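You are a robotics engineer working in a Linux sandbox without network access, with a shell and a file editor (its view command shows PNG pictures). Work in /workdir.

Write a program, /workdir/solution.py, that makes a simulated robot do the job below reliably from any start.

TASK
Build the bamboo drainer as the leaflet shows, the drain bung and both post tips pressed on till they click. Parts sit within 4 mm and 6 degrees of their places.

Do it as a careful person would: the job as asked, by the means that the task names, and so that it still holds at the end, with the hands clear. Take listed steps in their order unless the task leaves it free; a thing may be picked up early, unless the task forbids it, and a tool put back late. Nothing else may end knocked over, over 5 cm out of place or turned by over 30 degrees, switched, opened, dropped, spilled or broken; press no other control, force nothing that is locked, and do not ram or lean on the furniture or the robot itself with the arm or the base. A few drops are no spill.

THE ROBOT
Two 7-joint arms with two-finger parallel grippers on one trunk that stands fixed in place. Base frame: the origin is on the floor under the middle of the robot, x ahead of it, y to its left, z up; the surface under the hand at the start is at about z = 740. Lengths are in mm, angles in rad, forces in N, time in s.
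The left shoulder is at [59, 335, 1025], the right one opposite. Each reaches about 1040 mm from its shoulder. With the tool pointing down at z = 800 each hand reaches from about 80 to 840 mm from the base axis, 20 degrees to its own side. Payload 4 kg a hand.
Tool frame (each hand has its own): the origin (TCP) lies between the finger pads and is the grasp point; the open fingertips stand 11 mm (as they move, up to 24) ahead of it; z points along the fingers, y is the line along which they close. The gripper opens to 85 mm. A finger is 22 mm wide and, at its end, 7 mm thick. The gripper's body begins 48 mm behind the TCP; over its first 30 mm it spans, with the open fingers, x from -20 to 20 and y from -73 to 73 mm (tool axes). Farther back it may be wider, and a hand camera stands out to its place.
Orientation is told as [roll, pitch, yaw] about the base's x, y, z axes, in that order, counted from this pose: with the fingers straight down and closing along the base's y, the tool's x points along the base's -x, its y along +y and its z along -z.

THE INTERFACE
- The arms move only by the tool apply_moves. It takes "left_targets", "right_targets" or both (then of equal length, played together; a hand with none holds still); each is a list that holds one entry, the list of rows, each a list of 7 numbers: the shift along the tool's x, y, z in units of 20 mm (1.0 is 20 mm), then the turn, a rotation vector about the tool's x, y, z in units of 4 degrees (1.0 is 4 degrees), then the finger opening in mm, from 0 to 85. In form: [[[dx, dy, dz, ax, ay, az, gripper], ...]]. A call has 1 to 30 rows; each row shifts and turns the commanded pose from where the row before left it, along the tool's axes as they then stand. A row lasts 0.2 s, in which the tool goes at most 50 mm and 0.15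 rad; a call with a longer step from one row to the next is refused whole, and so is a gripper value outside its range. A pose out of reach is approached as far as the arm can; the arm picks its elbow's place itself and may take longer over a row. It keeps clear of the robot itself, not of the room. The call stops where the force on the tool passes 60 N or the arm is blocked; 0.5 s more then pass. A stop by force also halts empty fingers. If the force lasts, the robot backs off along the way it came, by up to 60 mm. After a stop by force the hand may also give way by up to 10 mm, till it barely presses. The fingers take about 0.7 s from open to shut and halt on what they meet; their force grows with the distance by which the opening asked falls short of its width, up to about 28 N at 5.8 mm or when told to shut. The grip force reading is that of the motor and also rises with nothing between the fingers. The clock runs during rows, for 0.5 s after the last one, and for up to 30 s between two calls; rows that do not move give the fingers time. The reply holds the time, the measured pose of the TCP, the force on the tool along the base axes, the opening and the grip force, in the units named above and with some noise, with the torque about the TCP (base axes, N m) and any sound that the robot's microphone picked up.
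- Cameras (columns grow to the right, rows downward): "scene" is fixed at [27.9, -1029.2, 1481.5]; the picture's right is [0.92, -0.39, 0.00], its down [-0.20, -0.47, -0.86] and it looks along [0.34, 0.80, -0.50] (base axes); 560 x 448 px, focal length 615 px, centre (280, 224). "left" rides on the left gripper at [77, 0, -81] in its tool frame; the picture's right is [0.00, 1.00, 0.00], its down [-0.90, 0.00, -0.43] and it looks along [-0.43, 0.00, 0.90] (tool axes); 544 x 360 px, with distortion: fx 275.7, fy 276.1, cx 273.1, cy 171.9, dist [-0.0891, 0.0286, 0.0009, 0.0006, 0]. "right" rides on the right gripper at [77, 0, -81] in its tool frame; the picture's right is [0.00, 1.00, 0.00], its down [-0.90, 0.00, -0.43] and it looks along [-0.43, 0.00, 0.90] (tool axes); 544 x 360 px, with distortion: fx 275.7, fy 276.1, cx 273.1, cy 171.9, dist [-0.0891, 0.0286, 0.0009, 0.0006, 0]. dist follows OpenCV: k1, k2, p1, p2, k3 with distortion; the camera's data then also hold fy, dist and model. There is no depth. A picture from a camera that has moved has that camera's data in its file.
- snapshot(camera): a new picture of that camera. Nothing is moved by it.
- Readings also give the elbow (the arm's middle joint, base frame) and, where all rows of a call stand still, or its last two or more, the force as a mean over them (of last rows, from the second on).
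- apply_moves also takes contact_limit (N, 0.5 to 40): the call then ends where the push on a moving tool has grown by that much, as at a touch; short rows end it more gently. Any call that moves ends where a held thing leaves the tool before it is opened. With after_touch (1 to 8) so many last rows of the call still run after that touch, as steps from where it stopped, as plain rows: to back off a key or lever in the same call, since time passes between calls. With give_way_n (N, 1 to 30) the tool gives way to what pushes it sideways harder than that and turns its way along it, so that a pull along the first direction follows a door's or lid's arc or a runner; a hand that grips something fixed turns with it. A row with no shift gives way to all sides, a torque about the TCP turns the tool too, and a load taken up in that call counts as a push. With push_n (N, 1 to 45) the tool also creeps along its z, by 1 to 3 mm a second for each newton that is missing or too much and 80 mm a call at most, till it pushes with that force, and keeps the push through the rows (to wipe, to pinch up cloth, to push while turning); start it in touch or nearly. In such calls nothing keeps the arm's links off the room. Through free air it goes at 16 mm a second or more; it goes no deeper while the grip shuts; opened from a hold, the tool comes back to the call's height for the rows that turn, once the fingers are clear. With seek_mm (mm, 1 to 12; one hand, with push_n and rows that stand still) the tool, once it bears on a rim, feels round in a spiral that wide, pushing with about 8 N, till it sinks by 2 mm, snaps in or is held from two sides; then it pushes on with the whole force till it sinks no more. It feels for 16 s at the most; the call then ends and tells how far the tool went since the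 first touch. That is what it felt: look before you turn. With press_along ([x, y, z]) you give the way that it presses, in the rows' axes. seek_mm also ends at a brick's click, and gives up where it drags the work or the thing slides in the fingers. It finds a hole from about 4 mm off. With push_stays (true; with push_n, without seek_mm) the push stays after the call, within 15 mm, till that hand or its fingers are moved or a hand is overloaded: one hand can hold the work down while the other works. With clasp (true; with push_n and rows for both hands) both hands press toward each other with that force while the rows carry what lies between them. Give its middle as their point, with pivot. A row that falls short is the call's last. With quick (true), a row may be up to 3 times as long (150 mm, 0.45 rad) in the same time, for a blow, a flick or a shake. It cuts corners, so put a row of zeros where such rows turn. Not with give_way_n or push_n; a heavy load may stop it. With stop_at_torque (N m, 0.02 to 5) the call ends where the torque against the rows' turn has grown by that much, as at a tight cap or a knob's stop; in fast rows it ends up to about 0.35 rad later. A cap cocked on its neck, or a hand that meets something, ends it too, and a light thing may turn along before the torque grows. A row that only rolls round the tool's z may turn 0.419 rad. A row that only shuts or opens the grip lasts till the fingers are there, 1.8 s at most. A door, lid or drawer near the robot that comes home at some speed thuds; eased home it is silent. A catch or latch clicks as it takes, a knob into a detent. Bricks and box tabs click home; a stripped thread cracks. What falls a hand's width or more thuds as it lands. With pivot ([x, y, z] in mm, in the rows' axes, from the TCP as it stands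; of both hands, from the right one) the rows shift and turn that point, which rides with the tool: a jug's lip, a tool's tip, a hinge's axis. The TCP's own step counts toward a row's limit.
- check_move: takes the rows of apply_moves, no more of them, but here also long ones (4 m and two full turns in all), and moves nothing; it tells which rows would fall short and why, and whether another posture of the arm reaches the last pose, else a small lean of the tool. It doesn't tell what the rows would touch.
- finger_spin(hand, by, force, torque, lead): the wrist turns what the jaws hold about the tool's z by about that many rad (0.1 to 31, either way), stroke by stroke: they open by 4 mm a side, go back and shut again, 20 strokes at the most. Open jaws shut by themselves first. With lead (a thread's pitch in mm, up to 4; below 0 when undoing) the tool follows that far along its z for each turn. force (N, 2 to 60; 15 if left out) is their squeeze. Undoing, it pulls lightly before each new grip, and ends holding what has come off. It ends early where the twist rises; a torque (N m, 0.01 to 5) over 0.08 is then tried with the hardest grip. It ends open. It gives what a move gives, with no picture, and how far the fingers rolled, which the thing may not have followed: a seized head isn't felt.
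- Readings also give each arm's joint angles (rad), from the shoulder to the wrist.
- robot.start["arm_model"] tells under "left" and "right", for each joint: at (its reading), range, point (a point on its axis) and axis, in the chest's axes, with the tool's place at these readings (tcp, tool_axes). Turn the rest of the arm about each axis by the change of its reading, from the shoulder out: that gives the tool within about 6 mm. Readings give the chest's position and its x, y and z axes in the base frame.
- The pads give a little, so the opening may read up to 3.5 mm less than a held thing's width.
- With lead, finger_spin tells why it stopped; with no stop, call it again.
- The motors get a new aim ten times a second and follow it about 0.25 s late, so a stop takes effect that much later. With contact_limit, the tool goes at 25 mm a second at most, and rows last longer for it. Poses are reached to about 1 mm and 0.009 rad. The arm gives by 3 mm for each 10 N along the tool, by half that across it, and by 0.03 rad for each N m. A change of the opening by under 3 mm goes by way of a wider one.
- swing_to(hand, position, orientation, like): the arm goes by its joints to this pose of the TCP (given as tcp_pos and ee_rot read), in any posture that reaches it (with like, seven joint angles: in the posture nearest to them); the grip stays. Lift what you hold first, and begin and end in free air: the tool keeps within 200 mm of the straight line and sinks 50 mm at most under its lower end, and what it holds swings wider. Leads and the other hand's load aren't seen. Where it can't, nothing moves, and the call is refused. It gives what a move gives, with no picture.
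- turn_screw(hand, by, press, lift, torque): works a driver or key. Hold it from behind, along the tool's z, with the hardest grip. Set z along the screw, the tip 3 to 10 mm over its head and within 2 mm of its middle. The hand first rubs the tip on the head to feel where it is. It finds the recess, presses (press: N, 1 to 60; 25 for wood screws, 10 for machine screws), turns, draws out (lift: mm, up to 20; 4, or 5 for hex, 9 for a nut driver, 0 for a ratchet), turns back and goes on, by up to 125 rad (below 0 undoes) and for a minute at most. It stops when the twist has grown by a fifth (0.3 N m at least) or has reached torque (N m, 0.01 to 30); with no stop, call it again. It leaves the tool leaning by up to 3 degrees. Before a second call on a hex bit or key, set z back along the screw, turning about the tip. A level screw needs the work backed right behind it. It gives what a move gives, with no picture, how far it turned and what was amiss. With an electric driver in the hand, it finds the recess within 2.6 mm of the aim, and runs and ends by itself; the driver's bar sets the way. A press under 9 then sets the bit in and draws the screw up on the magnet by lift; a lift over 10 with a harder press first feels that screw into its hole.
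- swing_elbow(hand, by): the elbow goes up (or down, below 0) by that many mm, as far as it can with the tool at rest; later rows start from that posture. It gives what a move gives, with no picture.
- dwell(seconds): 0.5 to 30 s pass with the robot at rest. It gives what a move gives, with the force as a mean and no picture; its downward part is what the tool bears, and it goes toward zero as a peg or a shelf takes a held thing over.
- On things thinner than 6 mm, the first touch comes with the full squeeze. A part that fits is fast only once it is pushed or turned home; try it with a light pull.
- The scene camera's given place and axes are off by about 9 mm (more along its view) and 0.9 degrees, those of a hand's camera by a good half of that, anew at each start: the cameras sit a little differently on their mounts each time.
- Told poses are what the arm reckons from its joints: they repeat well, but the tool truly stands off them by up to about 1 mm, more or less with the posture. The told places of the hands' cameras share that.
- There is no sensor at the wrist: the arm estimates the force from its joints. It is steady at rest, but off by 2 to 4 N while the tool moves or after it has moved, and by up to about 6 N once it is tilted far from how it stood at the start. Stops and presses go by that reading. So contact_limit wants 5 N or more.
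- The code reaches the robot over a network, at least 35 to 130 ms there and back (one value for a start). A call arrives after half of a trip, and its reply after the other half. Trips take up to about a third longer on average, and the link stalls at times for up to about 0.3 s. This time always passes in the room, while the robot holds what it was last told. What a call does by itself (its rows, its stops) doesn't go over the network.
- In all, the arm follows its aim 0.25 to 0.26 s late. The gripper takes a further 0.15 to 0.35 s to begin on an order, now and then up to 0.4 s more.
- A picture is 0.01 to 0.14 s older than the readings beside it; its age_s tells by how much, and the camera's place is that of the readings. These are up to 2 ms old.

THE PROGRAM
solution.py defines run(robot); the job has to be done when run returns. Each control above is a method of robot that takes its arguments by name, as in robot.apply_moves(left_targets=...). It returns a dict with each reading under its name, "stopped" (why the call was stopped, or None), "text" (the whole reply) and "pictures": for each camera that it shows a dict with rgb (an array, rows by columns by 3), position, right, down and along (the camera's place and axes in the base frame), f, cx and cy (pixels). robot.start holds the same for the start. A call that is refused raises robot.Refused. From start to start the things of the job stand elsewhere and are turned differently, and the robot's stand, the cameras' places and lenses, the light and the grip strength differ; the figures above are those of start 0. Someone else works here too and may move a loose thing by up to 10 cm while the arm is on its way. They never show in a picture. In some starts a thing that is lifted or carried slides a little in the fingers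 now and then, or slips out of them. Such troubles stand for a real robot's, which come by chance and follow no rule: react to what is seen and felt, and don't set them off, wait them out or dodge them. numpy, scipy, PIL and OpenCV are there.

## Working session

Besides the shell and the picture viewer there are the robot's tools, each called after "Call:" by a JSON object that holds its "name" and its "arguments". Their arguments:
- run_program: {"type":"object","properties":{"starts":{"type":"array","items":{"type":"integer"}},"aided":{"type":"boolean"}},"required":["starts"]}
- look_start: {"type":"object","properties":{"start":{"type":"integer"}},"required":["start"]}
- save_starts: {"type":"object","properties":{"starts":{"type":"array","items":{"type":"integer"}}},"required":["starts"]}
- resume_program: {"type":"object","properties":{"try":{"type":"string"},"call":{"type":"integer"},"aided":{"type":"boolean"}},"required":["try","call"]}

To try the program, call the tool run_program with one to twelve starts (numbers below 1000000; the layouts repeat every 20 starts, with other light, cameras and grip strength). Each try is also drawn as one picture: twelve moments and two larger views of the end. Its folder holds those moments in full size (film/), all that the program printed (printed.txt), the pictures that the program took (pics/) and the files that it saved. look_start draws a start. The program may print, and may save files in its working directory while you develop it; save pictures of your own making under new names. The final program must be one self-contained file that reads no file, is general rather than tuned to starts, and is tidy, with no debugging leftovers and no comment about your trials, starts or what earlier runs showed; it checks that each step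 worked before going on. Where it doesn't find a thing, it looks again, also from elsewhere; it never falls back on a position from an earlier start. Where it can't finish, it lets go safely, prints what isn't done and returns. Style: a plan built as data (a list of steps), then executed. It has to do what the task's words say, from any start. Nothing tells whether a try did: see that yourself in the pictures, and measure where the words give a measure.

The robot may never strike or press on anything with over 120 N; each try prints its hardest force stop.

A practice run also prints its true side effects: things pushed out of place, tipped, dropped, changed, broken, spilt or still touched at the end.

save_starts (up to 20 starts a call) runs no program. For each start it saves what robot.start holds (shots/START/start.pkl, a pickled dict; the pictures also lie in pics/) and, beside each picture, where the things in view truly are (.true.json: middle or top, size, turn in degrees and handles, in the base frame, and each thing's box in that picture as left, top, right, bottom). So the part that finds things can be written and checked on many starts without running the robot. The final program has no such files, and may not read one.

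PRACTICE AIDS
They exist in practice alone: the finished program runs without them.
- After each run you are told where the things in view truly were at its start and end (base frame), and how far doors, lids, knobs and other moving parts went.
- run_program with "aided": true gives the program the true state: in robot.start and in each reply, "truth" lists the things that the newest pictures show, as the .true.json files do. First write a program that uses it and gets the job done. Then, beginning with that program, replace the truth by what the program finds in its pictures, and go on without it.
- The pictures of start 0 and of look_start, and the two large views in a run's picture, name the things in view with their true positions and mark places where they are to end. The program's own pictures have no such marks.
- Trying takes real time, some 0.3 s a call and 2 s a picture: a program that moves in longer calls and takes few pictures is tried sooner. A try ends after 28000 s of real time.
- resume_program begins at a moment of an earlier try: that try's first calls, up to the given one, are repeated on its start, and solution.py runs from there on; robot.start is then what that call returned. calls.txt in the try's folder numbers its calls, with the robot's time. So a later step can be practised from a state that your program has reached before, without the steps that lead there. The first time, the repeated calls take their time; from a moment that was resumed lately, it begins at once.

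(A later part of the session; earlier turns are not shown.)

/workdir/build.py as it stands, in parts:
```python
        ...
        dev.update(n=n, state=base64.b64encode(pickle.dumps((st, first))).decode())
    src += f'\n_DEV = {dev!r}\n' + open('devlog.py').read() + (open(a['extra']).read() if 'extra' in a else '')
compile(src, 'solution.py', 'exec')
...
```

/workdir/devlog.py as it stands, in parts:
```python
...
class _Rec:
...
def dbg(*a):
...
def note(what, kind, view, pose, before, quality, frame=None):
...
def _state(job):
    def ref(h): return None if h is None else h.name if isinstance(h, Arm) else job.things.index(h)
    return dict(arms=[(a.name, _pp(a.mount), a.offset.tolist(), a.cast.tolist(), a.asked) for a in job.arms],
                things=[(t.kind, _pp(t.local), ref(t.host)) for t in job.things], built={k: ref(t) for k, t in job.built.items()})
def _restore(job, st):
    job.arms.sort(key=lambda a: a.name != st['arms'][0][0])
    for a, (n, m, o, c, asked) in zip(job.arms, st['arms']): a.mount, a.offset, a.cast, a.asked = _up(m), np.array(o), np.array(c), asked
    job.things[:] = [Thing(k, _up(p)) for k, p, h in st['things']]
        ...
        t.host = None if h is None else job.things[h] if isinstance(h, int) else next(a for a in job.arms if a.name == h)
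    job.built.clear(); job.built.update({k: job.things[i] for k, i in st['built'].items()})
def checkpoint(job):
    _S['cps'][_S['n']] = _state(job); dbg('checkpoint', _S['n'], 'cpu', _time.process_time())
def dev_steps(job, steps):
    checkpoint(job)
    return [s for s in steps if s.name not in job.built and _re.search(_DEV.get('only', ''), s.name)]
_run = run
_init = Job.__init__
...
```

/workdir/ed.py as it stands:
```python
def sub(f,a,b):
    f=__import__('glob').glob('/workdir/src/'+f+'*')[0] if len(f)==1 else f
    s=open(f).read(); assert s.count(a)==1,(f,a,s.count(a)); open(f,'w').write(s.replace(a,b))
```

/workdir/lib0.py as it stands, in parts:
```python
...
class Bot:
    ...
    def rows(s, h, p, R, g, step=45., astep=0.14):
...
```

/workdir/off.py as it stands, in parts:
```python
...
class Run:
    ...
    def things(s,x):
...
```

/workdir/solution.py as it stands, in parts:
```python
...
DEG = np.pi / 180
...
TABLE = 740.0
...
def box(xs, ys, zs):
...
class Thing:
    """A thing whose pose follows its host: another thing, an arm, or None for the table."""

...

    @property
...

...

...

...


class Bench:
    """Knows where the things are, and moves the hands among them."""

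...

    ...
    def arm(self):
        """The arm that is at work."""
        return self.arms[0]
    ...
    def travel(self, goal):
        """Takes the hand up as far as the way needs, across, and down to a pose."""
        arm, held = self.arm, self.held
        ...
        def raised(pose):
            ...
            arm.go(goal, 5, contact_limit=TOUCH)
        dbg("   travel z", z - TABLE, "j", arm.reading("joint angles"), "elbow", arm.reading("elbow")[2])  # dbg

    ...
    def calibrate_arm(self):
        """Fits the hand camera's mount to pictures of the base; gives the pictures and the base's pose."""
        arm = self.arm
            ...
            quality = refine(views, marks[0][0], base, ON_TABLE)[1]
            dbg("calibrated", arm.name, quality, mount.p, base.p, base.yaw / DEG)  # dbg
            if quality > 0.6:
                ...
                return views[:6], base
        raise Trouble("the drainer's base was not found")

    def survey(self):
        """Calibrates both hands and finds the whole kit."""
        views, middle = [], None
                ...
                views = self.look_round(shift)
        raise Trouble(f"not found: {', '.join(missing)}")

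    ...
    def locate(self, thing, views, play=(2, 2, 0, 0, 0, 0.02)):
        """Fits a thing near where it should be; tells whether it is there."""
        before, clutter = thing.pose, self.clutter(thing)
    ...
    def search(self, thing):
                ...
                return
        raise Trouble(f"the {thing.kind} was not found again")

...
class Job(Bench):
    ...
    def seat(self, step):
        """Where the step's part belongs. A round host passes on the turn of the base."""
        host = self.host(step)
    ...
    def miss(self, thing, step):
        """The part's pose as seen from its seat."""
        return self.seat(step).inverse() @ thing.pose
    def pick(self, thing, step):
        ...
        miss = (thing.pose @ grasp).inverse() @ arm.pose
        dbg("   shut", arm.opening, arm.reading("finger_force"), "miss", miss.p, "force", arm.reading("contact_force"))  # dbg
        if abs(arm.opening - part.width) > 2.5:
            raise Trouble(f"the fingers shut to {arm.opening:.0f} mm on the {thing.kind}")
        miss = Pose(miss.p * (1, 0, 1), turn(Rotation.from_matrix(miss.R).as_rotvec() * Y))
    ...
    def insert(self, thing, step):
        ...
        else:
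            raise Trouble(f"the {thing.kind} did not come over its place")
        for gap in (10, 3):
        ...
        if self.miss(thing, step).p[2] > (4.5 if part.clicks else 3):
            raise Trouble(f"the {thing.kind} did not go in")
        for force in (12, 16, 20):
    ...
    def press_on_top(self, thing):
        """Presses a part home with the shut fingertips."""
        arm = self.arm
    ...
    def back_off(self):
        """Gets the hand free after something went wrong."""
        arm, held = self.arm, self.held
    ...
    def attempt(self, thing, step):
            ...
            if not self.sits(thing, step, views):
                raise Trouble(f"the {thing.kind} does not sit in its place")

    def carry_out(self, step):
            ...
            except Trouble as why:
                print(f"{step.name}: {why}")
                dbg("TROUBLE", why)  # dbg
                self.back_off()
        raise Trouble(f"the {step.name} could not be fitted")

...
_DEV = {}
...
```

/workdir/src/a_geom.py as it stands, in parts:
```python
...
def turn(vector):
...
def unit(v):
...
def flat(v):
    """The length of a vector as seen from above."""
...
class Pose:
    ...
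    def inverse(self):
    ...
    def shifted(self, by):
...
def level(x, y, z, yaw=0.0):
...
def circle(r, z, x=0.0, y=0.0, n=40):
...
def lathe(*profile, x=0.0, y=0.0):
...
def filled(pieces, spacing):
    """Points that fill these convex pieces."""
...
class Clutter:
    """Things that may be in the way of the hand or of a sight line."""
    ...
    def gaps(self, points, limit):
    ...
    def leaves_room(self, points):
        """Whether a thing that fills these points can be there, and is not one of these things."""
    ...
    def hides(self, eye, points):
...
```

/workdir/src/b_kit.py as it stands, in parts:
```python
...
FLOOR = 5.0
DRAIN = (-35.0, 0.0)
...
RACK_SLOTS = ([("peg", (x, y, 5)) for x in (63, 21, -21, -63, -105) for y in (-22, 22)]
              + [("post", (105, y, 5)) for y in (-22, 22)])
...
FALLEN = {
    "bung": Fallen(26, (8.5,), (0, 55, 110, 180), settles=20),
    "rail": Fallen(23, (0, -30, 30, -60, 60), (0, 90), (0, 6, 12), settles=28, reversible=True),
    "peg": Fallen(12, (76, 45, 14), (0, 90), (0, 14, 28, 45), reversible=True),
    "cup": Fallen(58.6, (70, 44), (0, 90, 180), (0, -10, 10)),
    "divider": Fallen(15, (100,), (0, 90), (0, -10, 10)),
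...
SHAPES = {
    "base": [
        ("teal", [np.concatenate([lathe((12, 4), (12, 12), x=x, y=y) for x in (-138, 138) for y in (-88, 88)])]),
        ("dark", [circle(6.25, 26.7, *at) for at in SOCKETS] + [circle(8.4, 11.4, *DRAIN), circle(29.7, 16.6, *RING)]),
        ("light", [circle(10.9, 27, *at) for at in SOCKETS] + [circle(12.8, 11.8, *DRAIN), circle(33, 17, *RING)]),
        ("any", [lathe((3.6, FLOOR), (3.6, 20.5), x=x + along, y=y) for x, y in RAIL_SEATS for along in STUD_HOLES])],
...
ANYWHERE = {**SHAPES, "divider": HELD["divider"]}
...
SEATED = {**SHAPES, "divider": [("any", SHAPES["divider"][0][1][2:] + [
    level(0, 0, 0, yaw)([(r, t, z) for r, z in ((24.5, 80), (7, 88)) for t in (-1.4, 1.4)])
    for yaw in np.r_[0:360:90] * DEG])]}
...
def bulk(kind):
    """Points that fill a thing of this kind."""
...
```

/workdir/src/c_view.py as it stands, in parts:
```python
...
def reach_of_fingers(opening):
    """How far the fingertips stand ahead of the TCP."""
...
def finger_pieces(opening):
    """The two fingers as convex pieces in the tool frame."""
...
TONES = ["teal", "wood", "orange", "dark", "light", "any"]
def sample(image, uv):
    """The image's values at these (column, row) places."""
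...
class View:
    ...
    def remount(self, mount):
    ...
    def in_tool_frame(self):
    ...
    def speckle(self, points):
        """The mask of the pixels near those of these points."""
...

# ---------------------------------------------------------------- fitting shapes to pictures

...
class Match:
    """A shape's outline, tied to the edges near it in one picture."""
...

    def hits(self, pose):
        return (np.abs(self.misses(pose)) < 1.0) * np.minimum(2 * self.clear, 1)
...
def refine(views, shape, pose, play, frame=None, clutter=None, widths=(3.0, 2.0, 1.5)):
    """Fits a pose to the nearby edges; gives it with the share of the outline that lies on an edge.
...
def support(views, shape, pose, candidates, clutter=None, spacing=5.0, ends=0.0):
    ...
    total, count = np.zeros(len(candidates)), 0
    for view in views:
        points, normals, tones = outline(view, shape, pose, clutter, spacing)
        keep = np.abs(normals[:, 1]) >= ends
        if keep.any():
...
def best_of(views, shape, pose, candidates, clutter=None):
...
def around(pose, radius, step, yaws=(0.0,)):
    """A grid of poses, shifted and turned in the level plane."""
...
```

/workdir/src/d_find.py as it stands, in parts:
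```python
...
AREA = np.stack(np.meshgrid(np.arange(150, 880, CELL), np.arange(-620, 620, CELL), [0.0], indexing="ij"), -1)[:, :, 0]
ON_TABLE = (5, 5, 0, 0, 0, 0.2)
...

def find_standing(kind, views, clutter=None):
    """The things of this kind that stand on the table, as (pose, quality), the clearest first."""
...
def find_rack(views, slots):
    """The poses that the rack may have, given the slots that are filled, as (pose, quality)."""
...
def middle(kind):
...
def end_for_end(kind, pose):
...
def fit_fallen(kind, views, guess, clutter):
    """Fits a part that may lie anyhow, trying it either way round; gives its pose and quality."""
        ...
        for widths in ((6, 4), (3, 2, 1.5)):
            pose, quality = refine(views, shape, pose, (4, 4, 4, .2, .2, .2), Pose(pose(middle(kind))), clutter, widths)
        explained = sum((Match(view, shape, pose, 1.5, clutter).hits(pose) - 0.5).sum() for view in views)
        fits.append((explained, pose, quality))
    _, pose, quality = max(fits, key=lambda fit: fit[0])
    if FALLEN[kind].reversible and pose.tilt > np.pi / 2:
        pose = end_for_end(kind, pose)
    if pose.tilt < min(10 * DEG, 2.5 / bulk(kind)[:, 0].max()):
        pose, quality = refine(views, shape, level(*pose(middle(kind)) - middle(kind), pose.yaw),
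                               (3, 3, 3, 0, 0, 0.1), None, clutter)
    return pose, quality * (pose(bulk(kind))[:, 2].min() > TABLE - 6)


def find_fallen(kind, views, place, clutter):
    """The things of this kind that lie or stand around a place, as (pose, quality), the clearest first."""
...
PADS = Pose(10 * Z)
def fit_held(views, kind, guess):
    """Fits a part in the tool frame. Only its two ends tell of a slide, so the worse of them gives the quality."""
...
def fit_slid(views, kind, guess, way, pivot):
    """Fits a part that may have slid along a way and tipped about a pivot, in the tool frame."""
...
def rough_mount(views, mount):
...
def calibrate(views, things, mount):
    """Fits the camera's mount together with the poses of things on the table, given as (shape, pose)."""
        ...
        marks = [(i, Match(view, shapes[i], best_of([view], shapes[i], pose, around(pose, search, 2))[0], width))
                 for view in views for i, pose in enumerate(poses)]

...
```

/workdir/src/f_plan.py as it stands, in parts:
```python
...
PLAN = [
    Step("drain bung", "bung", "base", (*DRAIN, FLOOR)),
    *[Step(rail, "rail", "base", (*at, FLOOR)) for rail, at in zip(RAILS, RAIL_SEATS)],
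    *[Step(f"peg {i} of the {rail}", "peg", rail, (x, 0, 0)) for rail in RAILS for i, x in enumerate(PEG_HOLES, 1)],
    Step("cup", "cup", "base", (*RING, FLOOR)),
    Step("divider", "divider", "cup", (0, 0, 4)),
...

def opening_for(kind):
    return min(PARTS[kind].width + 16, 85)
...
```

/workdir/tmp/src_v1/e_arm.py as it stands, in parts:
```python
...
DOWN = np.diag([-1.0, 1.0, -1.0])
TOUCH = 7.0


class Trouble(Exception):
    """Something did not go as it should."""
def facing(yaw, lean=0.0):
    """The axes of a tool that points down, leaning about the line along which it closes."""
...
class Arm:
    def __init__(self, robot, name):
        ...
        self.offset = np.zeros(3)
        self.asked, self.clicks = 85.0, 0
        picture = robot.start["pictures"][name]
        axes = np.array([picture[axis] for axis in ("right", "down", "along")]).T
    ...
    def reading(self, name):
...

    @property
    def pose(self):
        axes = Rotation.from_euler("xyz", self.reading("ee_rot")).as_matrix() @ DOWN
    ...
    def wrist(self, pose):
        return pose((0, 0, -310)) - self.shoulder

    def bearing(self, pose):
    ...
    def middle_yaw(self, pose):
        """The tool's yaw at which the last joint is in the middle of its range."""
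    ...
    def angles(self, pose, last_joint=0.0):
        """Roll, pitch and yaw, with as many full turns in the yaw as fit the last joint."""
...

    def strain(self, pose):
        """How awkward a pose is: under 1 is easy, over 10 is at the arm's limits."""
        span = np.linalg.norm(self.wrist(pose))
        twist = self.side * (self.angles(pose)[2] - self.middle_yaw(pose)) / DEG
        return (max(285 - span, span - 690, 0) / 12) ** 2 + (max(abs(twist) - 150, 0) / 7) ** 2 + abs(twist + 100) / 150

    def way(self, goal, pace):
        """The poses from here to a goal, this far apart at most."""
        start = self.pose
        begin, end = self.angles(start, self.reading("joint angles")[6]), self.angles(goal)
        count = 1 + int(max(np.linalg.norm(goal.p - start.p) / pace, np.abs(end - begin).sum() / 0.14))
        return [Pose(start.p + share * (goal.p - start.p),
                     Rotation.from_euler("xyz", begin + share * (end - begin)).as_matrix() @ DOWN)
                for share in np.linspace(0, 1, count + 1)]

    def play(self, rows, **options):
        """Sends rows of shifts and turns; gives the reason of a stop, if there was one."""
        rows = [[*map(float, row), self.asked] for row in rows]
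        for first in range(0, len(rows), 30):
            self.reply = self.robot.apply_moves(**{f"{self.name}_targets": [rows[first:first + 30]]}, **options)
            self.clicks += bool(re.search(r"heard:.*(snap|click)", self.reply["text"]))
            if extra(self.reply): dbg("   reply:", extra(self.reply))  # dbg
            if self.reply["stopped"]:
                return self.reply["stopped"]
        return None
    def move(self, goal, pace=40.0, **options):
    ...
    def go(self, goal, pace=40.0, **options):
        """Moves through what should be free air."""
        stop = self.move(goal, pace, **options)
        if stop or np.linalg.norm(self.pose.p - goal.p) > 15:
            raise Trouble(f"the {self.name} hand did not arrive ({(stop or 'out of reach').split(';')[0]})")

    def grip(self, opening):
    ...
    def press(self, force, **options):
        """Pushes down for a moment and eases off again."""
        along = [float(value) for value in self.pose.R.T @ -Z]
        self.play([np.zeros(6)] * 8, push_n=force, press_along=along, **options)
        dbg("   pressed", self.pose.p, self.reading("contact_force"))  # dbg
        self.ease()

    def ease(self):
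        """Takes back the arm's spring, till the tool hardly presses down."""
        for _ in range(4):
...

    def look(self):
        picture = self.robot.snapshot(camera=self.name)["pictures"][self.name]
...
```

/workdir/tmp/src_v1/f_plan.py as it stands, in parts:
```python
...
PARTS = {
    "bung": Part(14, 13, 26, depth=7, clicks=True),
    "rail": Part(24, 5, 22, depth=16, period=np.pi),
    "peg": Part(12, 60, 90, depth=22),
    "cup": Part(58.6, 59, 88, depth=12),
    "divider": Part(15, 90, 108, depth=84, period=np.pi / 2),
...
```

View /workdir/tmp/a.png

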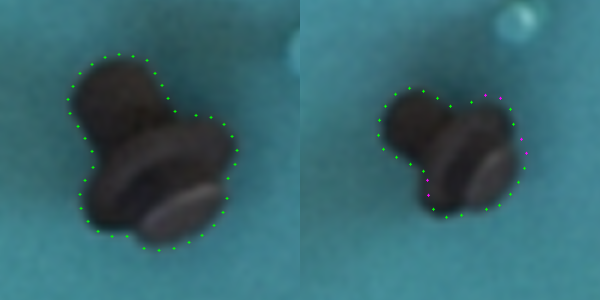

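```bash
cd /workdir && cat > q.py <<'E'
from ed import sub
sub('d','''    return pose, quality * (pose(bulk(kind))[:, 2].min() > TABLE - 6)
''','''    matches = [Match(view, shape, pose, 1.5, clutter) for view in views]
    hits = [match.hits(pose) * (1 - 0.5 * match.borrowed(clutter)) for match in matches if len(match.points)]
    return pose, np.concatenate([[0]] + hits).mean() * (pose(bulk(kind))[:, 2].min() > TABLE - 6)
''')
sub('d','''            pose, quality = refine(views, shape, pose, (4, 4, 4, .2, .2, .2), Pose(pose(middle(kind))), clutter, widths)
        explained = sum((Match(view, shape, pose, 1.5, clutter).hits(pose) - 0.5).sum() for view in views)
        fits.append((explained, pose, quality))
    _, pose, quality = max(fits, key=lambda fit: fit[0])
''','''            pose, _ = refine(views, shape, pose, (4, 4, 4, 0.2, 0.2, 0.2), Pose(pose(middle(kind))), clutter, widths)
        fits.append(pose)
    pose = max(fits, key=lambda fit: sum((Match(view, shape, fit, 1.5, clutter).hits(fit) - 0.5).sum() for view in views))
''')
sub('d','''        pose, quality = refine(views, shape, level(*pose(middle(kind)) - middle(kind), pose.yaw),
                               (3, 3, 3, 0, 0, 0.1), None, clutter)
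''','''        upright = level(*pose(middle(kind)) - middle(kind), pose.yaw)
        pose, _ = refine(views, shape, upright, (3, 3, 3, 0, 0, 0.1), None, clutter)
''')
sub('c','''    def hits(self, pose):''','''    def borrowed(self, clutter):
        """Which of the edges may as well be those of other things."""
        return sample(self.view.speckle(clutter.tree.data), self.edges) * (self.tones == TONES.index("any"))

    def hits(self, pose):''')
# ---- arm
sub('e','''        self.asked, self.clicks = 85.0, 0
''','''        self.asked, self.clicks, self.shunned = 85.0, 0, []
''')
s=open('src/e_arm.py').read()
a=s.index('    def strain('); b=s.index('    def way(')
s=s[:a]+'''    def strain(self, pose):
        """How awkward a pose is with the elbow up: under 1 is easy, over 10 is at the arm's limits."""
        wrist, slant = self.wrist(pose), 180 - pose.tilt / DEG
        span = np.linalg.norm(wrist)
        dip = np.arccos(np.clip((span ** 2 + FOREARM ** 2 - UPPER_ARM ** 2) / (2 * span * FOREARM), -1, 1))
        forearm = turn(self.bearing(pose) * Z) @ turn((dip - np.arcsin(wrist[2] / span)) * Y)
        ahead, _, up = forearm.T @ pose.R[:, 2]
        twist = self.side * (self.angles(pose)[2] - self.middle_yaw(pose)) / DEG
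        beyond = [max(285 - span, span - 690) / 12,
                  (abs(twist) + 0.8 * max(slant - 21, 0) - 150) / 7,
                  max(np.arccos(ahead) / DEG - 98, 15 - np.arctan2(-up, ahead) / DEG) / 5,
                  (slant - 35) / 14,
                  (-self.side * min(pose.p[1], wrist[1] + self.shoulder[1]) - 180) / 40]
        failed = any(flat(pose.p - bad.p) < 25 and np.abs(pose.R - bad.R).max() < 0.3 for bad in self.shunned)
        return (np.maximum(beyond, 0) ** 2).sum() + abs(twist + 100) / 150 + 8 * failed

'''+s[b:]
s=s.replace('TOUCH = 7.0\n','TOUCH = 7.0\nUPPER_ARM, FOREARM, HAND = 420.0, 314.0, 310.0\n').replace('pose((0, 0, -310))','pose(-HAND * Z)')
open('src/e_arm.py','w').write(s)
sub('e','''        if stop or np.linalg.norm(self.pose.p - goal.p) > 15:
''','''        if stop or np.linalg.norm(self.pose.p - goal.p) > 15:
            self.shunned.append(goal)
''')
sub('e','''            if self.reply["stopped"]:
''','''            if "left the tool" in (self.reply["stopped"] or ""):
                raise Trouble("the part slipped out of the fingers")
            if self.reply["stopped"]:
''')
sub('e','''        """Pushes down for a moment and eases off again."""''','''        """Pushes down for a moment and eases off again; tells whether the tool was felt to sink in."""''')
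sub('e','''        self.play([np.zeros(6)] * 8, push_n''','''        stop = self.play([np.zeros(6)] * 8, push_n''')
sub('e','''        self.ease()

''','''        self.ease()
        return "sank" in (stop or "")

''')
sub('e','''    def look(self):''','''    def rise(self, by):
        self.go(self.pose.shifted(by * Z), 10)

    def look(self):''')
# ---- planner
s=open('src/f_plan.py').read()
a=s.index('def opening_for')
s=s[:a]+'''def opening_for(width):
    return min(width + 16, 85)


@lru_cache(None)
def hand_body(opening):
    """Points that fill the fingers, and points that fill the palm, the wrist and the camera."""
    rest = [box((-20, 20), (-38, 38), (-78, -48)), lathe((42, -78), (48, -190), (48, -HAND)),
            box((35, 108), (-24, 24), (-115, -68))]
    return filled(finger_pieces(opening), 8.0), filled(rest, 14.0)


def lowest_finger(tool, width):
    return min(tool(np.concatenate(finger_pieces(opening)))[:, 2].min() for opening in (width, opening_for(width)))


def crowding(tool, width, clutter):
    """How little room the hand has around a thing of this width: 0 is plenty, 30 is a touch."""
    fingers, rest = map(tool, hand_body(opening_for(width)))
    rooms = clutter.gaps(fingers, 15).min() / 15, min(clutter.gaps(rest, 26).min(), rest[:, 2].min() - TABLE) / 26
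    return sum(30 * (1 - room) ** 3 for room in rooms)


def easiest(arm, options, grasp, width, clutter, limit=np.inf, watch=None):
    """Of these poses of a part, the one that suits a grasp best and leaves some points in sight, as (cost, pose)."""
    strains = [max(arm.strain((option @ grasp).shifted(rise * Z)) for rise in (0, 110)) for option in options]
    best = (limit, options[0])
    for i in np.argsort(strains):
        if strains[i] < best[0]:
            tool = options[i] @ grasp
            hidden = 0 if watch is None else clutter.hides(tool(arm.mount.p) + 40 * Z, watch).mean()
            cost = strains[i] + crowding(tool, width, clutter) + 2 * hidden
            best = min(best, (cost, options[i]), key=lambda option: option[0])
    return best


def easiest_turn(arm, kind, pose, grasp, clutter, limit=np.inf):
    """Of the poses in which a part looks the same, the one that suits this grasp best, as (cost, pose)."""
    part = PARTS[kind]
    options = [pose @ level(0, 0, 0, yaw) for yaw in np.arange(0, 6.28, part.period or 15 * DEG)]
    return easiest(arm, options, grasp, part.width, clutter, limit, pose(circle(8, part.depth + 8, n=6)))


def easiest_spot(arm, kind, axes, grasp, width, spots, clutter, limit=np.inf):
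    """Where to put a part down that has these axes, but for its yaw, as (cost, pose)."""
    pose = Pose(R=axes)
    bottom = min(pose(bulk(kind))[:, 2].min(), lowest_finger(pose @ grasp, width) - 1.5)
    pose = pose.shifted(-np.r_[pose(middle(kind))[:2], bottom])
    if crowding((pose @ grasp).shifted((TABLE + FLOOR) * Z), width, Clutter([])) > limit:
        return limit, pose
    options = [level(*spot, yaw) @ pose for spot in spots for yaw in np.r_[0:360:30] * DEG]
    roomy = [option for option in options if clutter.gaps(option(bulk(kind)[::23]), 8).min() == 8]
    return easiest(arm, roomy or options, grasp, width, clutter, limit)


def grasps(kind):
    """The ways to hold an upright part, as (cost, the tool's pose in the part's frame), the plainest first."""
    part, found = PARTS[kind], []
    height = (part.low + part.top) / 2
    twists = np.r_[0:90:15] * DEG if kind == "divider" else [np.pi / 2 * (kind != "rail")]
    offsets = (0, -20, 20, -40, 40, -60, 60) if kind == "rail" else [0]
    for lean, twist, offset in product(np.r_[-21:22:7] * DEG, twists, offsets):
        pads = Pose((offset, 0, height + 9 * abs(lean)), facing(twist, lean))
        tool = pads @ Pose((0, 0, height - part.low - reach_of_fingers(part.width)))
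        found.append((12 * abs(lean) + abs(offset) / 30, tool))
    return sorted(found, key=lambda grasp: grasp[0])


def choose_grasp(arms, kind, pose, seat, clutter):
    """The arm and the tool's pose with which a part is best taken from its pose to its seat."""
    lowest, choice = np.inf, None
    for (cost, grasp), arm in product(grasps(kind), arms):
        cost += 0.3 * arms.index(arm)
        if cost < lowest:
            taking, turned = easiest_turn(arm, kind, pose, grasp, clutter, lowest - cost)
            cost += taking + easiest_turn(arm, kind, seat, grasp, clutter, lowest - cost - taking + 0.01)[0]
            if cost < lowest:
                lowest, choice = cost, (arm, turned @ grasp)
    dbg("  grasp", kind, choice[0].name, lowest, choice[1].p, choice[0].angles(choice[1]) / DEG)  # dbg
    return choice


def side_grasps(kind, pose):
    """The tool's poses in which the fingers close across a fallen part."""
    fallen, bed = FALLEN[kind], max(pose(bulk(kind))[:, 2].min(), TABLE)
    if kind == "rail":
        length, lines = X, [min(pose.R.T[1:], key=lambda axis: abs(axis[2]))]
    elif pose.tilt > 165 * DEG:
        length, lines = Z, circle(1, 0, n=8)[:4]
    else:
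        length, lines = Z, [unit(np.cross(Z, pose.R[:, 2]))]
    for line, side, lean, hold in product(lines, (-1, 1), np.r_[-60:61:7.5] * DEG, fallen.holds):
        ahead = unit(np.cross(Z, side * line))
        axes = np.c_[ahead, side * line, np.cross(ahead, side * line)] @ turn(lean * Y)
        pads = Pose(pose(hold * length + middle(kind) * (1 - length)), axes)
        tool = pads @ Pose((max(5, fallen.width / 5) - reach_of_fingers(fallen.width)) * Z)
        yield tool.shifted(max(bed + 1.5 - lowest_finger(tool, fallen.width), 0) * Z)


def turnings(kind, pose, tool):
    """The axes that a fallen part in this grasp may be put down with, as (cost, axes): upright, or on the way there."""
    fallen = FALLEN[kind]
    for pose in [pose, end_for_end(kind, pose)][:1 + fallen.reversible]:
        tilt, inverted = pose.tilt / DEG, pose.tilt > 165 * DEG
        stays = min(fallen.tilts, key=lambda rest: abs(rest - tilt))
        goals = [(0, 100), (15, 180)] if inverted else [(0, 0), (2, min(fallen.settles, tilt)), (15, stays)]
        for hinge in (tool.R[:, 1], -tool.R[:, 1]) if inverted else [unit(np.cross(pose.R[:, 2], Z))]:
            yield from ((cost, turn((tilt - goal) * DEG * hinge) @ pose.R) for cost, goal in goals)


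def choose_turning(arms, kind, pose, spots, clutter):
    """How to bring a fallen part nearer to upright: the arm, the tool's pose, and the grasp's axes at the end."""
    width, lowest, choice = FALLEN[kind].width, np.inf, None
    takings = [(room + arm.strain(tool) + 0.3 * arms.index(arm), arm, tool) for tool in side_grasps(kind, pose)
               for room in [crowding(tool, width, clutter)] for arm in arms]
    plans = [(taking + cost, arm, tool, axes) for taking, arm, tool in takings for cost, axes in turnings(kind, pose, tool)]
    for cost, arm, tool, axes in sorted(plans, key=lambda plan: plan[0]):
        grasp = pose.inverse() @ tool
        if cost < lowest - 1 and (Pose(R=axes) @ grasp).tilt > 114 * DEG:
            putting, goal = easiest_spot(arm, kind, axes, grasp, width, spots, clutter, lowest - cost + 0.01)
            if cost + putting < lowest:
                lowest, choice = cost + putting, (arm, tool, goal @ grasp)
    dbg("  turning", kind, choice[0].name, lowest, *[x for t in choice[1:] for x in (t.p.round(), (choice[0].angles(t) / DEG).round())])  # dbg
    return choice
'''
open('src/f_plan.py','w').write(s)
E
python q.py && cat > src/g_job.py <<'E'


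# ---------------------------------------------------------------- the things on the table

LOOSE = {"base": 1, "rack": 1, "leaflet": 1, "rail": 2, "cup": 1, "divider": 1, "tip": 2, "bung": 1}
SEEN = 0.45                 # the share of a thing's outline that has to lie on edges
OVERVIEW = TABLE + 340
LOOKOUTS = [(330, 320), (560, 320), (560, 70), (330, 70)]


class Thing:
    """A thing whose pose follows its host: another thing, an arm, or None for the table."""

    def __init__(self, kind, pose, host=None):
        self.kind, self.host, self.lost = kind, host, False
        self.pose = pose

    @property
    def pose(self):
        return self.host.pose @ self.local if self.host else self.local

    @pose.setter
    def pose(self, pose):
        self.local = self.host.pose.inverse() @ pose if self.host else pose

    @property
    def shape(self):
        return (SEATED if isinstance(self.host, Thing) else ANYWHERE)[self.kind]

    @property
    def cloud(self):
        return self.pose(bulk(self.kind))

    @property
    def sure(self):
        return PARTS[self.kind].sure if self.kind in PARTS else SEEN

    def hand_to(self, host):
        pose, self.host = self.pose, host
        self.pose = pose


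class Bench:
    """Knows where the things are, and moves the hands among them."""

    def __init__(self, robot):
        self.arms = [Arm(robot, "right"), Arm(robot, "left")]
        self.things = []
        self.ground = np.zeros((0, 3))      # places on the table amid the kit

    @property
    def arm(self):
        """The arm that is at work."""
        return self.arms[0]

    @property
    def held(self):
        return next((thing for thing in self.things if thing.host is self.arm), None)

    @property
    def base(self):
        return self.of_kind("base")[0]

    def of_kind(self, kind):
        return [thing for thing in self.things if thing.kind == kind]

    def clutter(self, *but):
        """The things whose places are known, without these and what sits in them."""
        def counts(thing):
            return not isinstance(thing, Thing) or not thing.lost and counts(thing.host)

        return Clutter([thing.cloud for thing in self.things if thing not in but and counts(thing)])

    # ---- moving

    def safe_height(self, poses, floor):
        """The height to which lower poses must be raised to keep hand and load clear, and over a floor."""
        arm, held = self.arm, self.held
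        load = [held.local(bulk(held.kind))] if held else []
        body = np.concatenate([*hand_body(round(max(arm.opening, arm.asked))), *load])[::2]
        clutter, z = self.clutter(held), min(pose.p[2] for pose in poses)
        for pose in poses:
            while z < OVERVIEW and (pose.raised(z)(body)[:, 2].min() < floor
                                    or clutter.gaps(pose.raised(z)(body), 18).min() < 18):
                z += 10
        return z

    def travel(self, goal):
        """Takes the hand up as far as the way needs, across, and down to a pose."""
        arm, way = self.arm, self.arm.way(goal, 20)
        movable = [PARTS[thing.kind].top for thing in self.things if thing.kind in PARTS and not thing.host]
        z = self.safe_height(way, TABLE + 15 + max(movable + [45]) if len(way) > 3 else TABLE)
        if z > way[0].p[2] + 3:
            arm.go(way[0].raised(z))
        arm.go(goal.raised(z))
        if z > goal.p[2] + 3:
            arm.go(goal, 5, contact_limit=TOUCH)
        dbg("   travel z", z - TABLE, "j", arm.reading("joint angles"), "elbow", arm.reading("elbow")[2])  # dbg

    def park(self):
        self.travel(Pose((380, self.arm.side * 560, OVERVIEW), facing(self.arm.side * 70 * DEG)))

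    def use(self, arm):
        if arm is not self.arm:
            self.park()
            self.arms.reverse()

    # ---- looking

    def look_from(self, x, y, z, twist=20):
        yaw = self.arm.side * max(self.arm.side * self.arm.bearing(Pose((x, y, z), DOWN)) + twist * DEG, 0)
        pose = Pose((x, y, z), facing(yaw))
        self.travel(pose.raised(self.safe_height([pose], TABLE + 155)))
        return self.arm.look()

    def look_round(self, shift=0):
        return [self.look_from(x - shift, self.arm.side * (y - shift), OVERVIEW) for x, y in LOOKOUTS]

    def look_over(self, place, height):
        """Pictures of a place from three sides, from as near over it as an arm gets."""
        if not self.held:
            self.use(self.arms[int(self.arm.side * place[1] < -180)])
            self.arm.asked = 85.0
        shoulder = self.arm.shoulder[:2]
        spot = shoulder + unit(place[:2] - shoulder) * np.clip(flat(place[:2] - shoulder), 200, 620)
        return [self.look_from(*spot, TABLE + height, twist) for twist in (20, 130, 240)]

    def calibrate_arm(self):
        """Fits the hand camera's mount to pictures of the base; gives the pictures and the base's pose."""
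        arm, marks = self.arm, SHAPES["base"][1:]
        for shift in (0, 40, 80):
            views = self.look_round(shift)
            arm.mount = rough_mount(views, arm.mount)
            for base, _ in find_standing("base", remounted(views, arm.mount)):
                views += [self.look_from(*(base.p[:2] - (40, 0)), TABLE + height, twist)
                          for height, twist in ((250, 30), (250, 115), (250, 200), (170, 200), (170, 115), (170, 30))]
                mount, (base,) = calibrate(views[4:], [(marks, base)], arm.mount)
                rails = find_standing("rail", remounted(views, mount))[:2]
                rails = [(SHAPES["rail"], pose.shifted((base.p[2] - TABLE) * Z)) for pose, fit in rails if fit > 0.55]
                mount, (base, *_) = calibrate(views, [(marks, base)] + rails, mount)
                quality = refine(remounted(views, mount), marks, base, ON_TABLE)[1]
                dbg("calibrated", arm.name, quality, mount.p, base.p, base.yaw / DEG, len(rails))  # dbg
                if quality > 0.6:
                    arm.mount = mount
                    return views[:6], base
        raise Trouble("the drainer's base was not found")

    def survey(self):
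        """Calibrates both hands and finds the whole kit."""
        views, centre = [], None
        for arm in self.arms[::-1]:
            self.use(arm)
            seen, base = self.calibrate_arm()
            if centre is None or flat(centre - base.p) > 6:
                views, centre = [], np.r_[base.p[:2], TABLE]
            arm.offset = centre - base.p
            for view in seen:
                view.tool = view.tool.shifted(arm.offset)
            views += remounted(seen, arm.mount)
        for shift in (40, 40, 80, 80, None):
            self.take_stock(views)
            missing = [kind for kind, count in LOOSE.items() if len(self.of_kind(kind)) < count]
            if not missing:
                break
            if not shift:
                raise Trouble(f"not found: {', '.join(missing)}")
            self.use(self.arms[1])
            views = self.look_round(shift)
        kit = np.concatenate([thing.cloud[:, :2] for thing in self.things if thing.kind != "leaflet"])
        sides, places = ConvexHull(kit).equations, AREA[::4, ::4].reshape(-1, 3) + TABLE * Z
        self.ground = places[(places[:, :2] @ sides[:, :2].T + sides[:, 2]).max(1) < -35]

    def take_stock(self, views):
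        for kind, count in LOOSE.items():
            wanted = count - len(self.of_kind(kind))
            if wanted:
                clutter = self.clutter()
                found = find_rack(views, RACK_SLOTS) if kind == "rack" else find_standing(kind, views, clutter)
                for pose in credible(kind, found, clutter, SEEN)[:wanted]:
                    thing = Thing(kind, pose)
                    riders = [Thing(rider, pose @ Pose(at), thing) for rider, at in RACK_SLOTS if kind == "rack"]
                    self.things += [thing, *riders]

    def locate(self, thing, views):
        """Fits a thing near where it should be; tells whether it is there."""
        before, clutter = thing.pose, self.clutter(thing)
        play = (2, 2, 0, 0, 0, 0.02)
        guess, _ = best_of(views, thing.shape, before, around(before, 5, 1, np.r_[-1:2] * DEG), clutter)
        pose, quality = refine(views, thing.shape, before, play, clutter=clutter)
        other, better = refine(views, thing.shape, guess, play, clutter=clutter)
        if better > quality + 0.05:
            pose, quality = other, better
        note("locate", thing.kind, views[0], pose, before, quality)  # dbg
        thing.lost = quality < thing.sure
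        if not thing.lost:
            thing.pose = pose
        return not thing.lost

    def candidates(self, thing, views, place):
        """Where a lost thing may be, as (pose, quality)."""
        if thing.kind in PARTS:
            return find_fallen(thing.kind, views, place, self.clutter())
        if thing.kind == "rack":
            return find_rack(views, [(rider.kind, rider.local.p) for rider in self.things if rider.host is thing])
        return find_standing(thing.kind, views, self.clutter())

    def search(self, thing):
        """Finds a thing again: moved along with what it sits in, near where it was, or anywhere amid the kit."""
        dbg(" SEARCH", thing.kind, thing.pose.p)  # dbg
        if thing.host:
            self.search(thing.host)
        last, views = thing.pose.p, self.look_over(thing.pose.p, 260)
        if self.locate(thing, views):
            return
        low, high = self.ground.min(0), self.ground.max(0)
        others = box((low[0] + 60, high[0] - 60), np.linspace(low[1], high[1], 4), [TABLE])
        for place in [last, *sorted(others, key=lambda place: flat(place - last))]:
            views = views if place is last else self.look_over(place, 260)
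            for pose in credible(thing.kind, self.candidates(thing, views, place), self.clutter(), 0.8 * thing.sure)[:2]:
                if thing.kind in PARTS:
                    near = self.look_over(pose(middle(thing.kind)), 170)
                    pose, quality = fit_fallen(thing.kind, near, pose, self.clutter())
                    note("fallen", thing.kind, near[0], pose, pose, quality)  # dbg
                    dbg("   tilt", pose.tilt / DEG, "bed", pose(bulk(thing.kind))[:, 2].min())  # dbg
                    if quality < thing.sure:
                        continue
                thing.host, thing.local, thing.lost = None, pose, False
                return
        raise Trouble(f"the {thing.kind} was not found again")

    def measure_held(self, view, way=Z, pivot=PADS):
        """Fits the held part's pose in the fingers, where it may have slid along a way and tipped about a pivot."""
        arm, thing, views = self.arm, self.held, [view.in_tool_frame()]
        if arm.opening < 5:
            raise Trouble(f"the {thing.kind} slipped out of the fingers")
        pose, quality = fit_held(views, thing.kind, thing.local)
        note("held", thing.kind, view, view.tool @ pose, thing.pose, quality, view.tool @ PADS)  # dbg
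        if quality < SEEN:
            arm.rise(15)
            pose, quality = fit_slid(views + [arm.look().in_tool_frame()], thing.kind, thing.local, way, pivot)
            note("slid", thing.kind, view, arm.pose @ pose, thing.pose, quality, arm.pose @ PADS)  # dbg
        if quality >= SEEN:
            thing.local = pose

    # ---- taking and putting down

    def free_spots(self, thing, count=8):
        """The places amid the kit, on the table or the base's floor, that have the most room."""
        on_base = (np.abs(self.base.pose.inverse()(self.ground)[:, :2]) < (150, 100)).all(1)
        places, spots = self.ground + FLOOR * on_base[:, None] * Z, []
        room = np.minimum(self.clutter(thing).gaps(places + 5 * Z, 80),
                          np.linalg.norm(places - self.base.pose((*DRAIN, FLOOR)), axis=1) - 13)
        while len(spots) < count and (not spots or room.max() > 25):
            spots.append(places[room.argmax()])
            room[np.linalg.norm(places - spots[-1], axis=1) < 60] = 0
        return spots

    def pick(self, thing, arm, tool, width):
        """Takes a part with the tool in this pose; tells whether the part was still there."""
        grasp = thing.pose.inverse() @ tool
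        clear = thing.cloud[:, 2].max() - lowest_finger(tool, width)
        self.use(arm)
        arm.asked = opening_for(width)
        self.travel(tool.shifted((clear + 26) * Z))
        if not self.locate(thing, [arm.look()]):
            return False
        tool = thing.pose @ grasp
        arm.go(tool.shifted((clear + 3) * Z), 5, contact_limit=TOUCH)
        if arm.move(tool, 5, contact_limit=TOUCH):
            arm.ease()
            if np.linalg.norm(arm.pose.p - tool.p) > 6:
                arm.shunned.append(tool)
                raise Trouble(f"the fingers did not get around the {thing.kind}")
        arm.grip(0)
        miss = tool.inverse() @ arm.pose
        dbg("   shut", arm.opening, arm.reading("finger_force"), "miss", miss.p, "force", arm.reading("contact_force"))  # dbg
        if abs(arm.opening - width) > 3.5:
            raise Trouble(f"the fingers shut to {arm.opening:.0f} mm on the {thing.kind}")
        miss = Pose(miss.p * (1, 0, 1), turn(Rotation.from_matrix(miss.R).as_rotvec() * Y))
        thing.host, thing.local = arm, (grasp @ miss).inverse()
        arm.rise(30)
        return True

    def let_go(self, host=None):
        arm, thing = self.arm, self.held
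        thing.hand_to(host)
        arm.grip(opening_for(round(arm.opening)))
        arm.rise(thing.cloud[:, 2].max() - lowest_finger(arm.pose, arm.opening) + 22)

    def put_down(self, tool):
        self.travel(tool.shifted(25 * Z))
        self.arm.move(tool.shifted(-3 * Z), 2, contact_limit=TOUCH)
        self.arm.ease()
        dbg("   put down", self.arm.pose.p - tool.p, self.held.pose.tilt / DEG)  # dbg
        self.let_go()

    def turn_over(self, thing):
        """Takes a fallen part and puts it down upright, or else in a pose from which that is easier."""
        spots = self.free_spots(thing)
        arm, tool, goal = choose_turning(self.arms, thing.kind, thing.pose, spots, self.clutter(thing))
        if self.pick(thing, arm, tool, FALLEN[thing.kind].width):
            self.put_down(goal)
            thing.lost = True

    def back_off(self):
        """Gets the hand free after something went wrong."""
        arm, held = self.arm, self.held
        with suppress(Trouble):
            arm.ease()
            if not held and arm.asked < arm.opening + 2:
                arm.grip(arm.opening + 12)
            arm.rise(50)
        if held and arm.opening < 5:
            held.hand_to(None)
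            held.lost = True

    def withdraw(self):
        """Puts down what the hand still holds, and takes the hand away."""
        arm, held = self.arm, self.held
        with suppress(Trouble):
            if held:
                grasp = held.local.inverse()
                _, pose = easiest_spot(arm, held.kind, held.pose.R, grasp, round(arm.opening), self.free_spots(held),
                                       self.clutter(held))
                self.put_down(pose @ grasp)
        with suppress(Trouble):
            self.park()


# ---------------------------------------------------------------- building

class Job(Bench):
    def __init__(self, robot):
        super().__init__(robot)
        self.built = {}

    def host(self, step):
        return self.base if step.host == "base" else self.built[step.host]

    def seat(self, step):
        """Where the step's part belongs. A round host passes on the turn of the base."""
        host = self.host(step)
        return level(*host.pose(step.seat), (host if host.kind == "rail" else self.base).pose.yaw)

    def miss(self, thing, step):
        """The part's pose as seen from its seat."""
        return self.seat(step).inverse() @ thing.pose

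    def fetch(self, thing, step):
        """Gets a part into a hand, upright."""
        for _ in range(8):
            if thing.lost:
                self.search(thing)
            if thing.pose.tilt > 8 * DEG:
                self.turn_over(thing)
                continue
            arm, tool = choose_grasp(self.arms, thing.kind, thing.pose, self.seat(step), self.clutter(thing))
            if self.pick(thing, arm, tool, PARTS[thing.kind].width):
                return
        raise Trouble(f"the {thing.kind} could not be taken")

    def line_up(self, thing, step):
        """Brings the held part over its seat and measures both; gives the tool's pose for the seated part."""
        arm, host = self.arm, self.host(step)
        for _ in range(4):
            turned = easiest_turn(arm, thing.kind, self.seat(step), thing.local.inverse(), self.clutter(thing))[1]
            spin = self.seat(step).inverse() @ turned
            self.travel((turned @ thing.local.inverse()).shifted((PARTS[thing.kind].depth + 28) * Z))
            view = arm.look()
            found = self.locate(host, [view])
            self.measure_held(view)
            if not found:
                self.search(host)
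            elif flat(self.miss(thing, step).p) < 10 and thing.pose.tilt < 6 * DEG:
                return self.seat(step) @ spin @ thing.local.inverse()
        raise Trouble(f"the {thing.kind} did not come over its place")

    def insert(self, thing, step):
        arm, part, seated = self.arm, PARTS[thing.kind], self.line_up(thing, step)
        home = 4.5 if part.clicks else 3
        arm.clicks = 0
        for height in (part.depth + 10, part.depth + 3, -3):
            if arm.move(seated.shifted(height * Z), 4 if height > 0 else 2, contact_limit=TOUCH):
                break
        dbg("   down", self.miss(thing, step).p, arm.reading("contact_force"))  # dbg
        sank = arm.press(12, seek_mm=4) if self.miss(thing, step).p[2] > home else arm.press(12)
        height = self.miss(thing, step).p[2]
        dbg("   in", self.miss(thing, step).p, arm.reading("contact_force"))  # dbg
        if height > home and not sank and not (part.clicks and arm.clicks):
            arm.shunned.append(seated)
            arm.rise(part.depth + 20 - height)
            if abs(height - part.depth) < 8:
                # It bore on the rim, which tells how far it stands out of the fingers.
                thing.pose = thing.pose.shifted((part.depth - height) * Z)
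                self.measure_held(arm.look(), X, Pose(thing.local.p))
            raise Trouble(f"the {thing.kind} did not go in")
        for force, options in ((16, {"seek_mm": 4}), (20, {})):
            if part.clicks and not arm.clicks:
                arm.press(force, **options)

    def press_on_top(self, thing):
        """Presses a part home with the shut fingertips."""
        arm = self.arm
        touch = Pose(thing.pose(PARTS[thing.kind].top * Z), arm.pose.R) @ Pose(-reach_of_fingers(0) * Z)
        self.travel(touch.shifted(22 * Z))
        arm.grip(0)
        arm.move(touch.shifted(-3 * Z), 2, contact_limit=TOUCH)
        for force in (25, 40):
            if not arm.clicks:
                arm.press(force)
        arm.rise(25)
        arm.grip(opening_for(PARTS[thing.kind].width))

    def height_in_seat(self, thing, step, views):
        """How high over its seat the pictures show a part; endless if it isn't lined up with it."""
        seat, clutter = self.seat(step), self.clutter(thing)
        heights = [seat.shifted(z * Z) for z in np.arange(min(PARTS[thing.kind].depth, 22) + 2)]
        fits = [refine(views, thing.shape, guess, (0.5, 0.5, 1.5, 0.01, 0.01, 0.02), clutter=clutter)
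                for guess in (seat, best_of(views, thing.shape, seat, heights, clutter)[0])]
        pose, quality = fits[fits[1][1] > fits[0][1] + 0.1]
        note("sits", thing.kind, views[0], pose, seat, quality)  # dbg
        miss = seat.inverse() @ pose
        twist = abs(miss.yaw) if PARTS[thing.kind].period else 0
        if quality < SEEN or flat(miss.p) > 3 or max(miss.tilt, twist) > 5 * DEG:
            return np.inf
        thing.pose = pose
        return miss.p[2]

    def check(self, thing, step):
        """Sees that a part is home, and presses on one that has not clicked yet."""
        arm, part = self.arm, PARTS[thing.kind]
        height = self.height_in_seat(thing, step, [arm.look()])
        if part.clicks and arm.clicks:
            return
        if height > 3:
            views = self.look_over(self.seat(step).p, 190)
            self.locate(self.base, views)
            height = self.height_in_seat(thing, step, views)
        if part.clicks and height < part.depth:
            self.arm.clicks = 0
            self.press_on_top(thing)
            if self.arm.clicks:
                return
            height = self.height_in_seat(thing, step, [self.arm.look()])
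        if height > (1.2 if part.clicks else 3):
            thing.lost = np.isinf(height)
            thing.hand_to(None if thing.lost else thing.host)
            raise Trouble(f"the {thing.kind} does not sit in its place")

    def carry_out(self, step):
        dbg("STEP", step.name)  # dbg
        thing = next(thing for thing in self.of_kind(step.kind) if thing not in self.built.values())
        for _ in range(6):
            try:
                if not self.held:
                    self.fetch(thing, step)
                self.insert(thing, step)
                self.let_go(self.host(step))
                self.check(thing, step)
                self.built[step.name] = thing
                return
            except Trouble as why:
                print(f"{step.name}: {why}")
                dbg("TROUBLE", why)  # dbg
                self.back_off()
        raise Trouble(f"the {step.name} could not be fitted")


def run(robot):
    job = Job(robot)
    try:
        job.survey()
        for step in PLAN:
            if dev_skip(job, step): continue  # dbg
            job.carry_out(step)
    except Trouble as why:
        print(f"Stopped: {why}. Not done: {', '.join(step.name for step in PLAN if step.name not in job.built)}.")
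    checkpoint(job)  # dbg
    job.withdraw()
E
cat > q.py <<'E'
from ed import sub
sub('a','''    @property
    def yaw(self):''','''    def raised(self, z):
        """This pose at that height, unless it is higher."""
        return self.shifted(max(z - self.p[2], 0) * Z)

    @property
    def yaw(self):''')
sub('c','''# ---------------------------------------------------------------- fitting shapes''','''def remounted(views, mount):
    for view in views:
        view.remount(mount)
    return views


# ---------------------------------------------------------------- fitting shapes''')
sub('d','''        for view in views:
            view.remount(mount)
        marks''','''        marks''')
sub('d','''                 for view in views for i, pose in enumerate(poses)]''','''                 for view in remounted(views, mount) for i, pose in enumerate(poses)]''')
sub('d','''def find_standing(''','''def credible(kind, found, clutter, least):
    """The poses of those finds that are clear enough, and where no other thing is known to be."""
    dbg(" found", kind, *[(pose.p.round(), round(pose.tilt / DEG), round(float(quality), 2)) for pose, quality in found[:3]])  # dbg
    return [pose for pose, quality in found if quality > least and clutter.leaves_room(pose(bulk(kind)))]


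def find_standing(''')
sub('e','''            self.reply = self.robot.apply_moves(**{f"{self.name}_targets": [rows[first:first + 30]]}, **options)
''','''            try:
                self.reply = self.robot.apply_moves(**{f"{self.name}_targets": [rows[first:first + 30]]}, **options)
            except self.robot.Refused as why:
                raise Trouble(f"a move was refused ({why})") from why
''')
sub('devlog.py','''def dev_steps(job, steps):
    checkpoint(job)
    return [s for s in steps if s.name not in job.built and _re.search(_DEV.get('only', ''), s.name)]
''','''def dev_skip(job, s):
    skip = s.name in job.built or not _re.search(_DEV.get('only', ''), s.name) or s.host != 'base' and s.host not in job.built
    if not skip: checkpoint(job)
    return skip
''')
sub('devlog.py','''built={k: ref(t) for k, t in job.built.items()})''','''built={k: ref(t) for k, t in job.built.items()},
                lost=[bool(t.lost) for t in job.things], ground=job.ground.astype(np.int16).tobytes())''')
sub('devlog.py','''    job.built.clear();''','''    for t, l in zip(job.things, st.get('lost', [])): t.lost = l
    job.ground = np.frombuffer(st['ground'], np.int16).reshape(-1, 3).astype(float)
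    job.built.clear();''')
E
python q.py && python build.py && python t_plan.py
```

```text
1625 linesTraceback (most recent call last):
  File "/workdir/t_plan.py", line 16, in <module>
    f,r=hand_body(opening_for(thing.kind)); gap=[int(cl.gaps(t(b),40).min()) for t in (tool,t2) for b in (f,r)]
                  ~~~~~~~~~~~^^^^^^^^^^^^
  File "/workdir/src/f_plan.py", line 29, in opening_for
    return min(width + 16, 85)
               ~~~~~~^~~~
TypeError: can only concatenate str (not "int") to str
```

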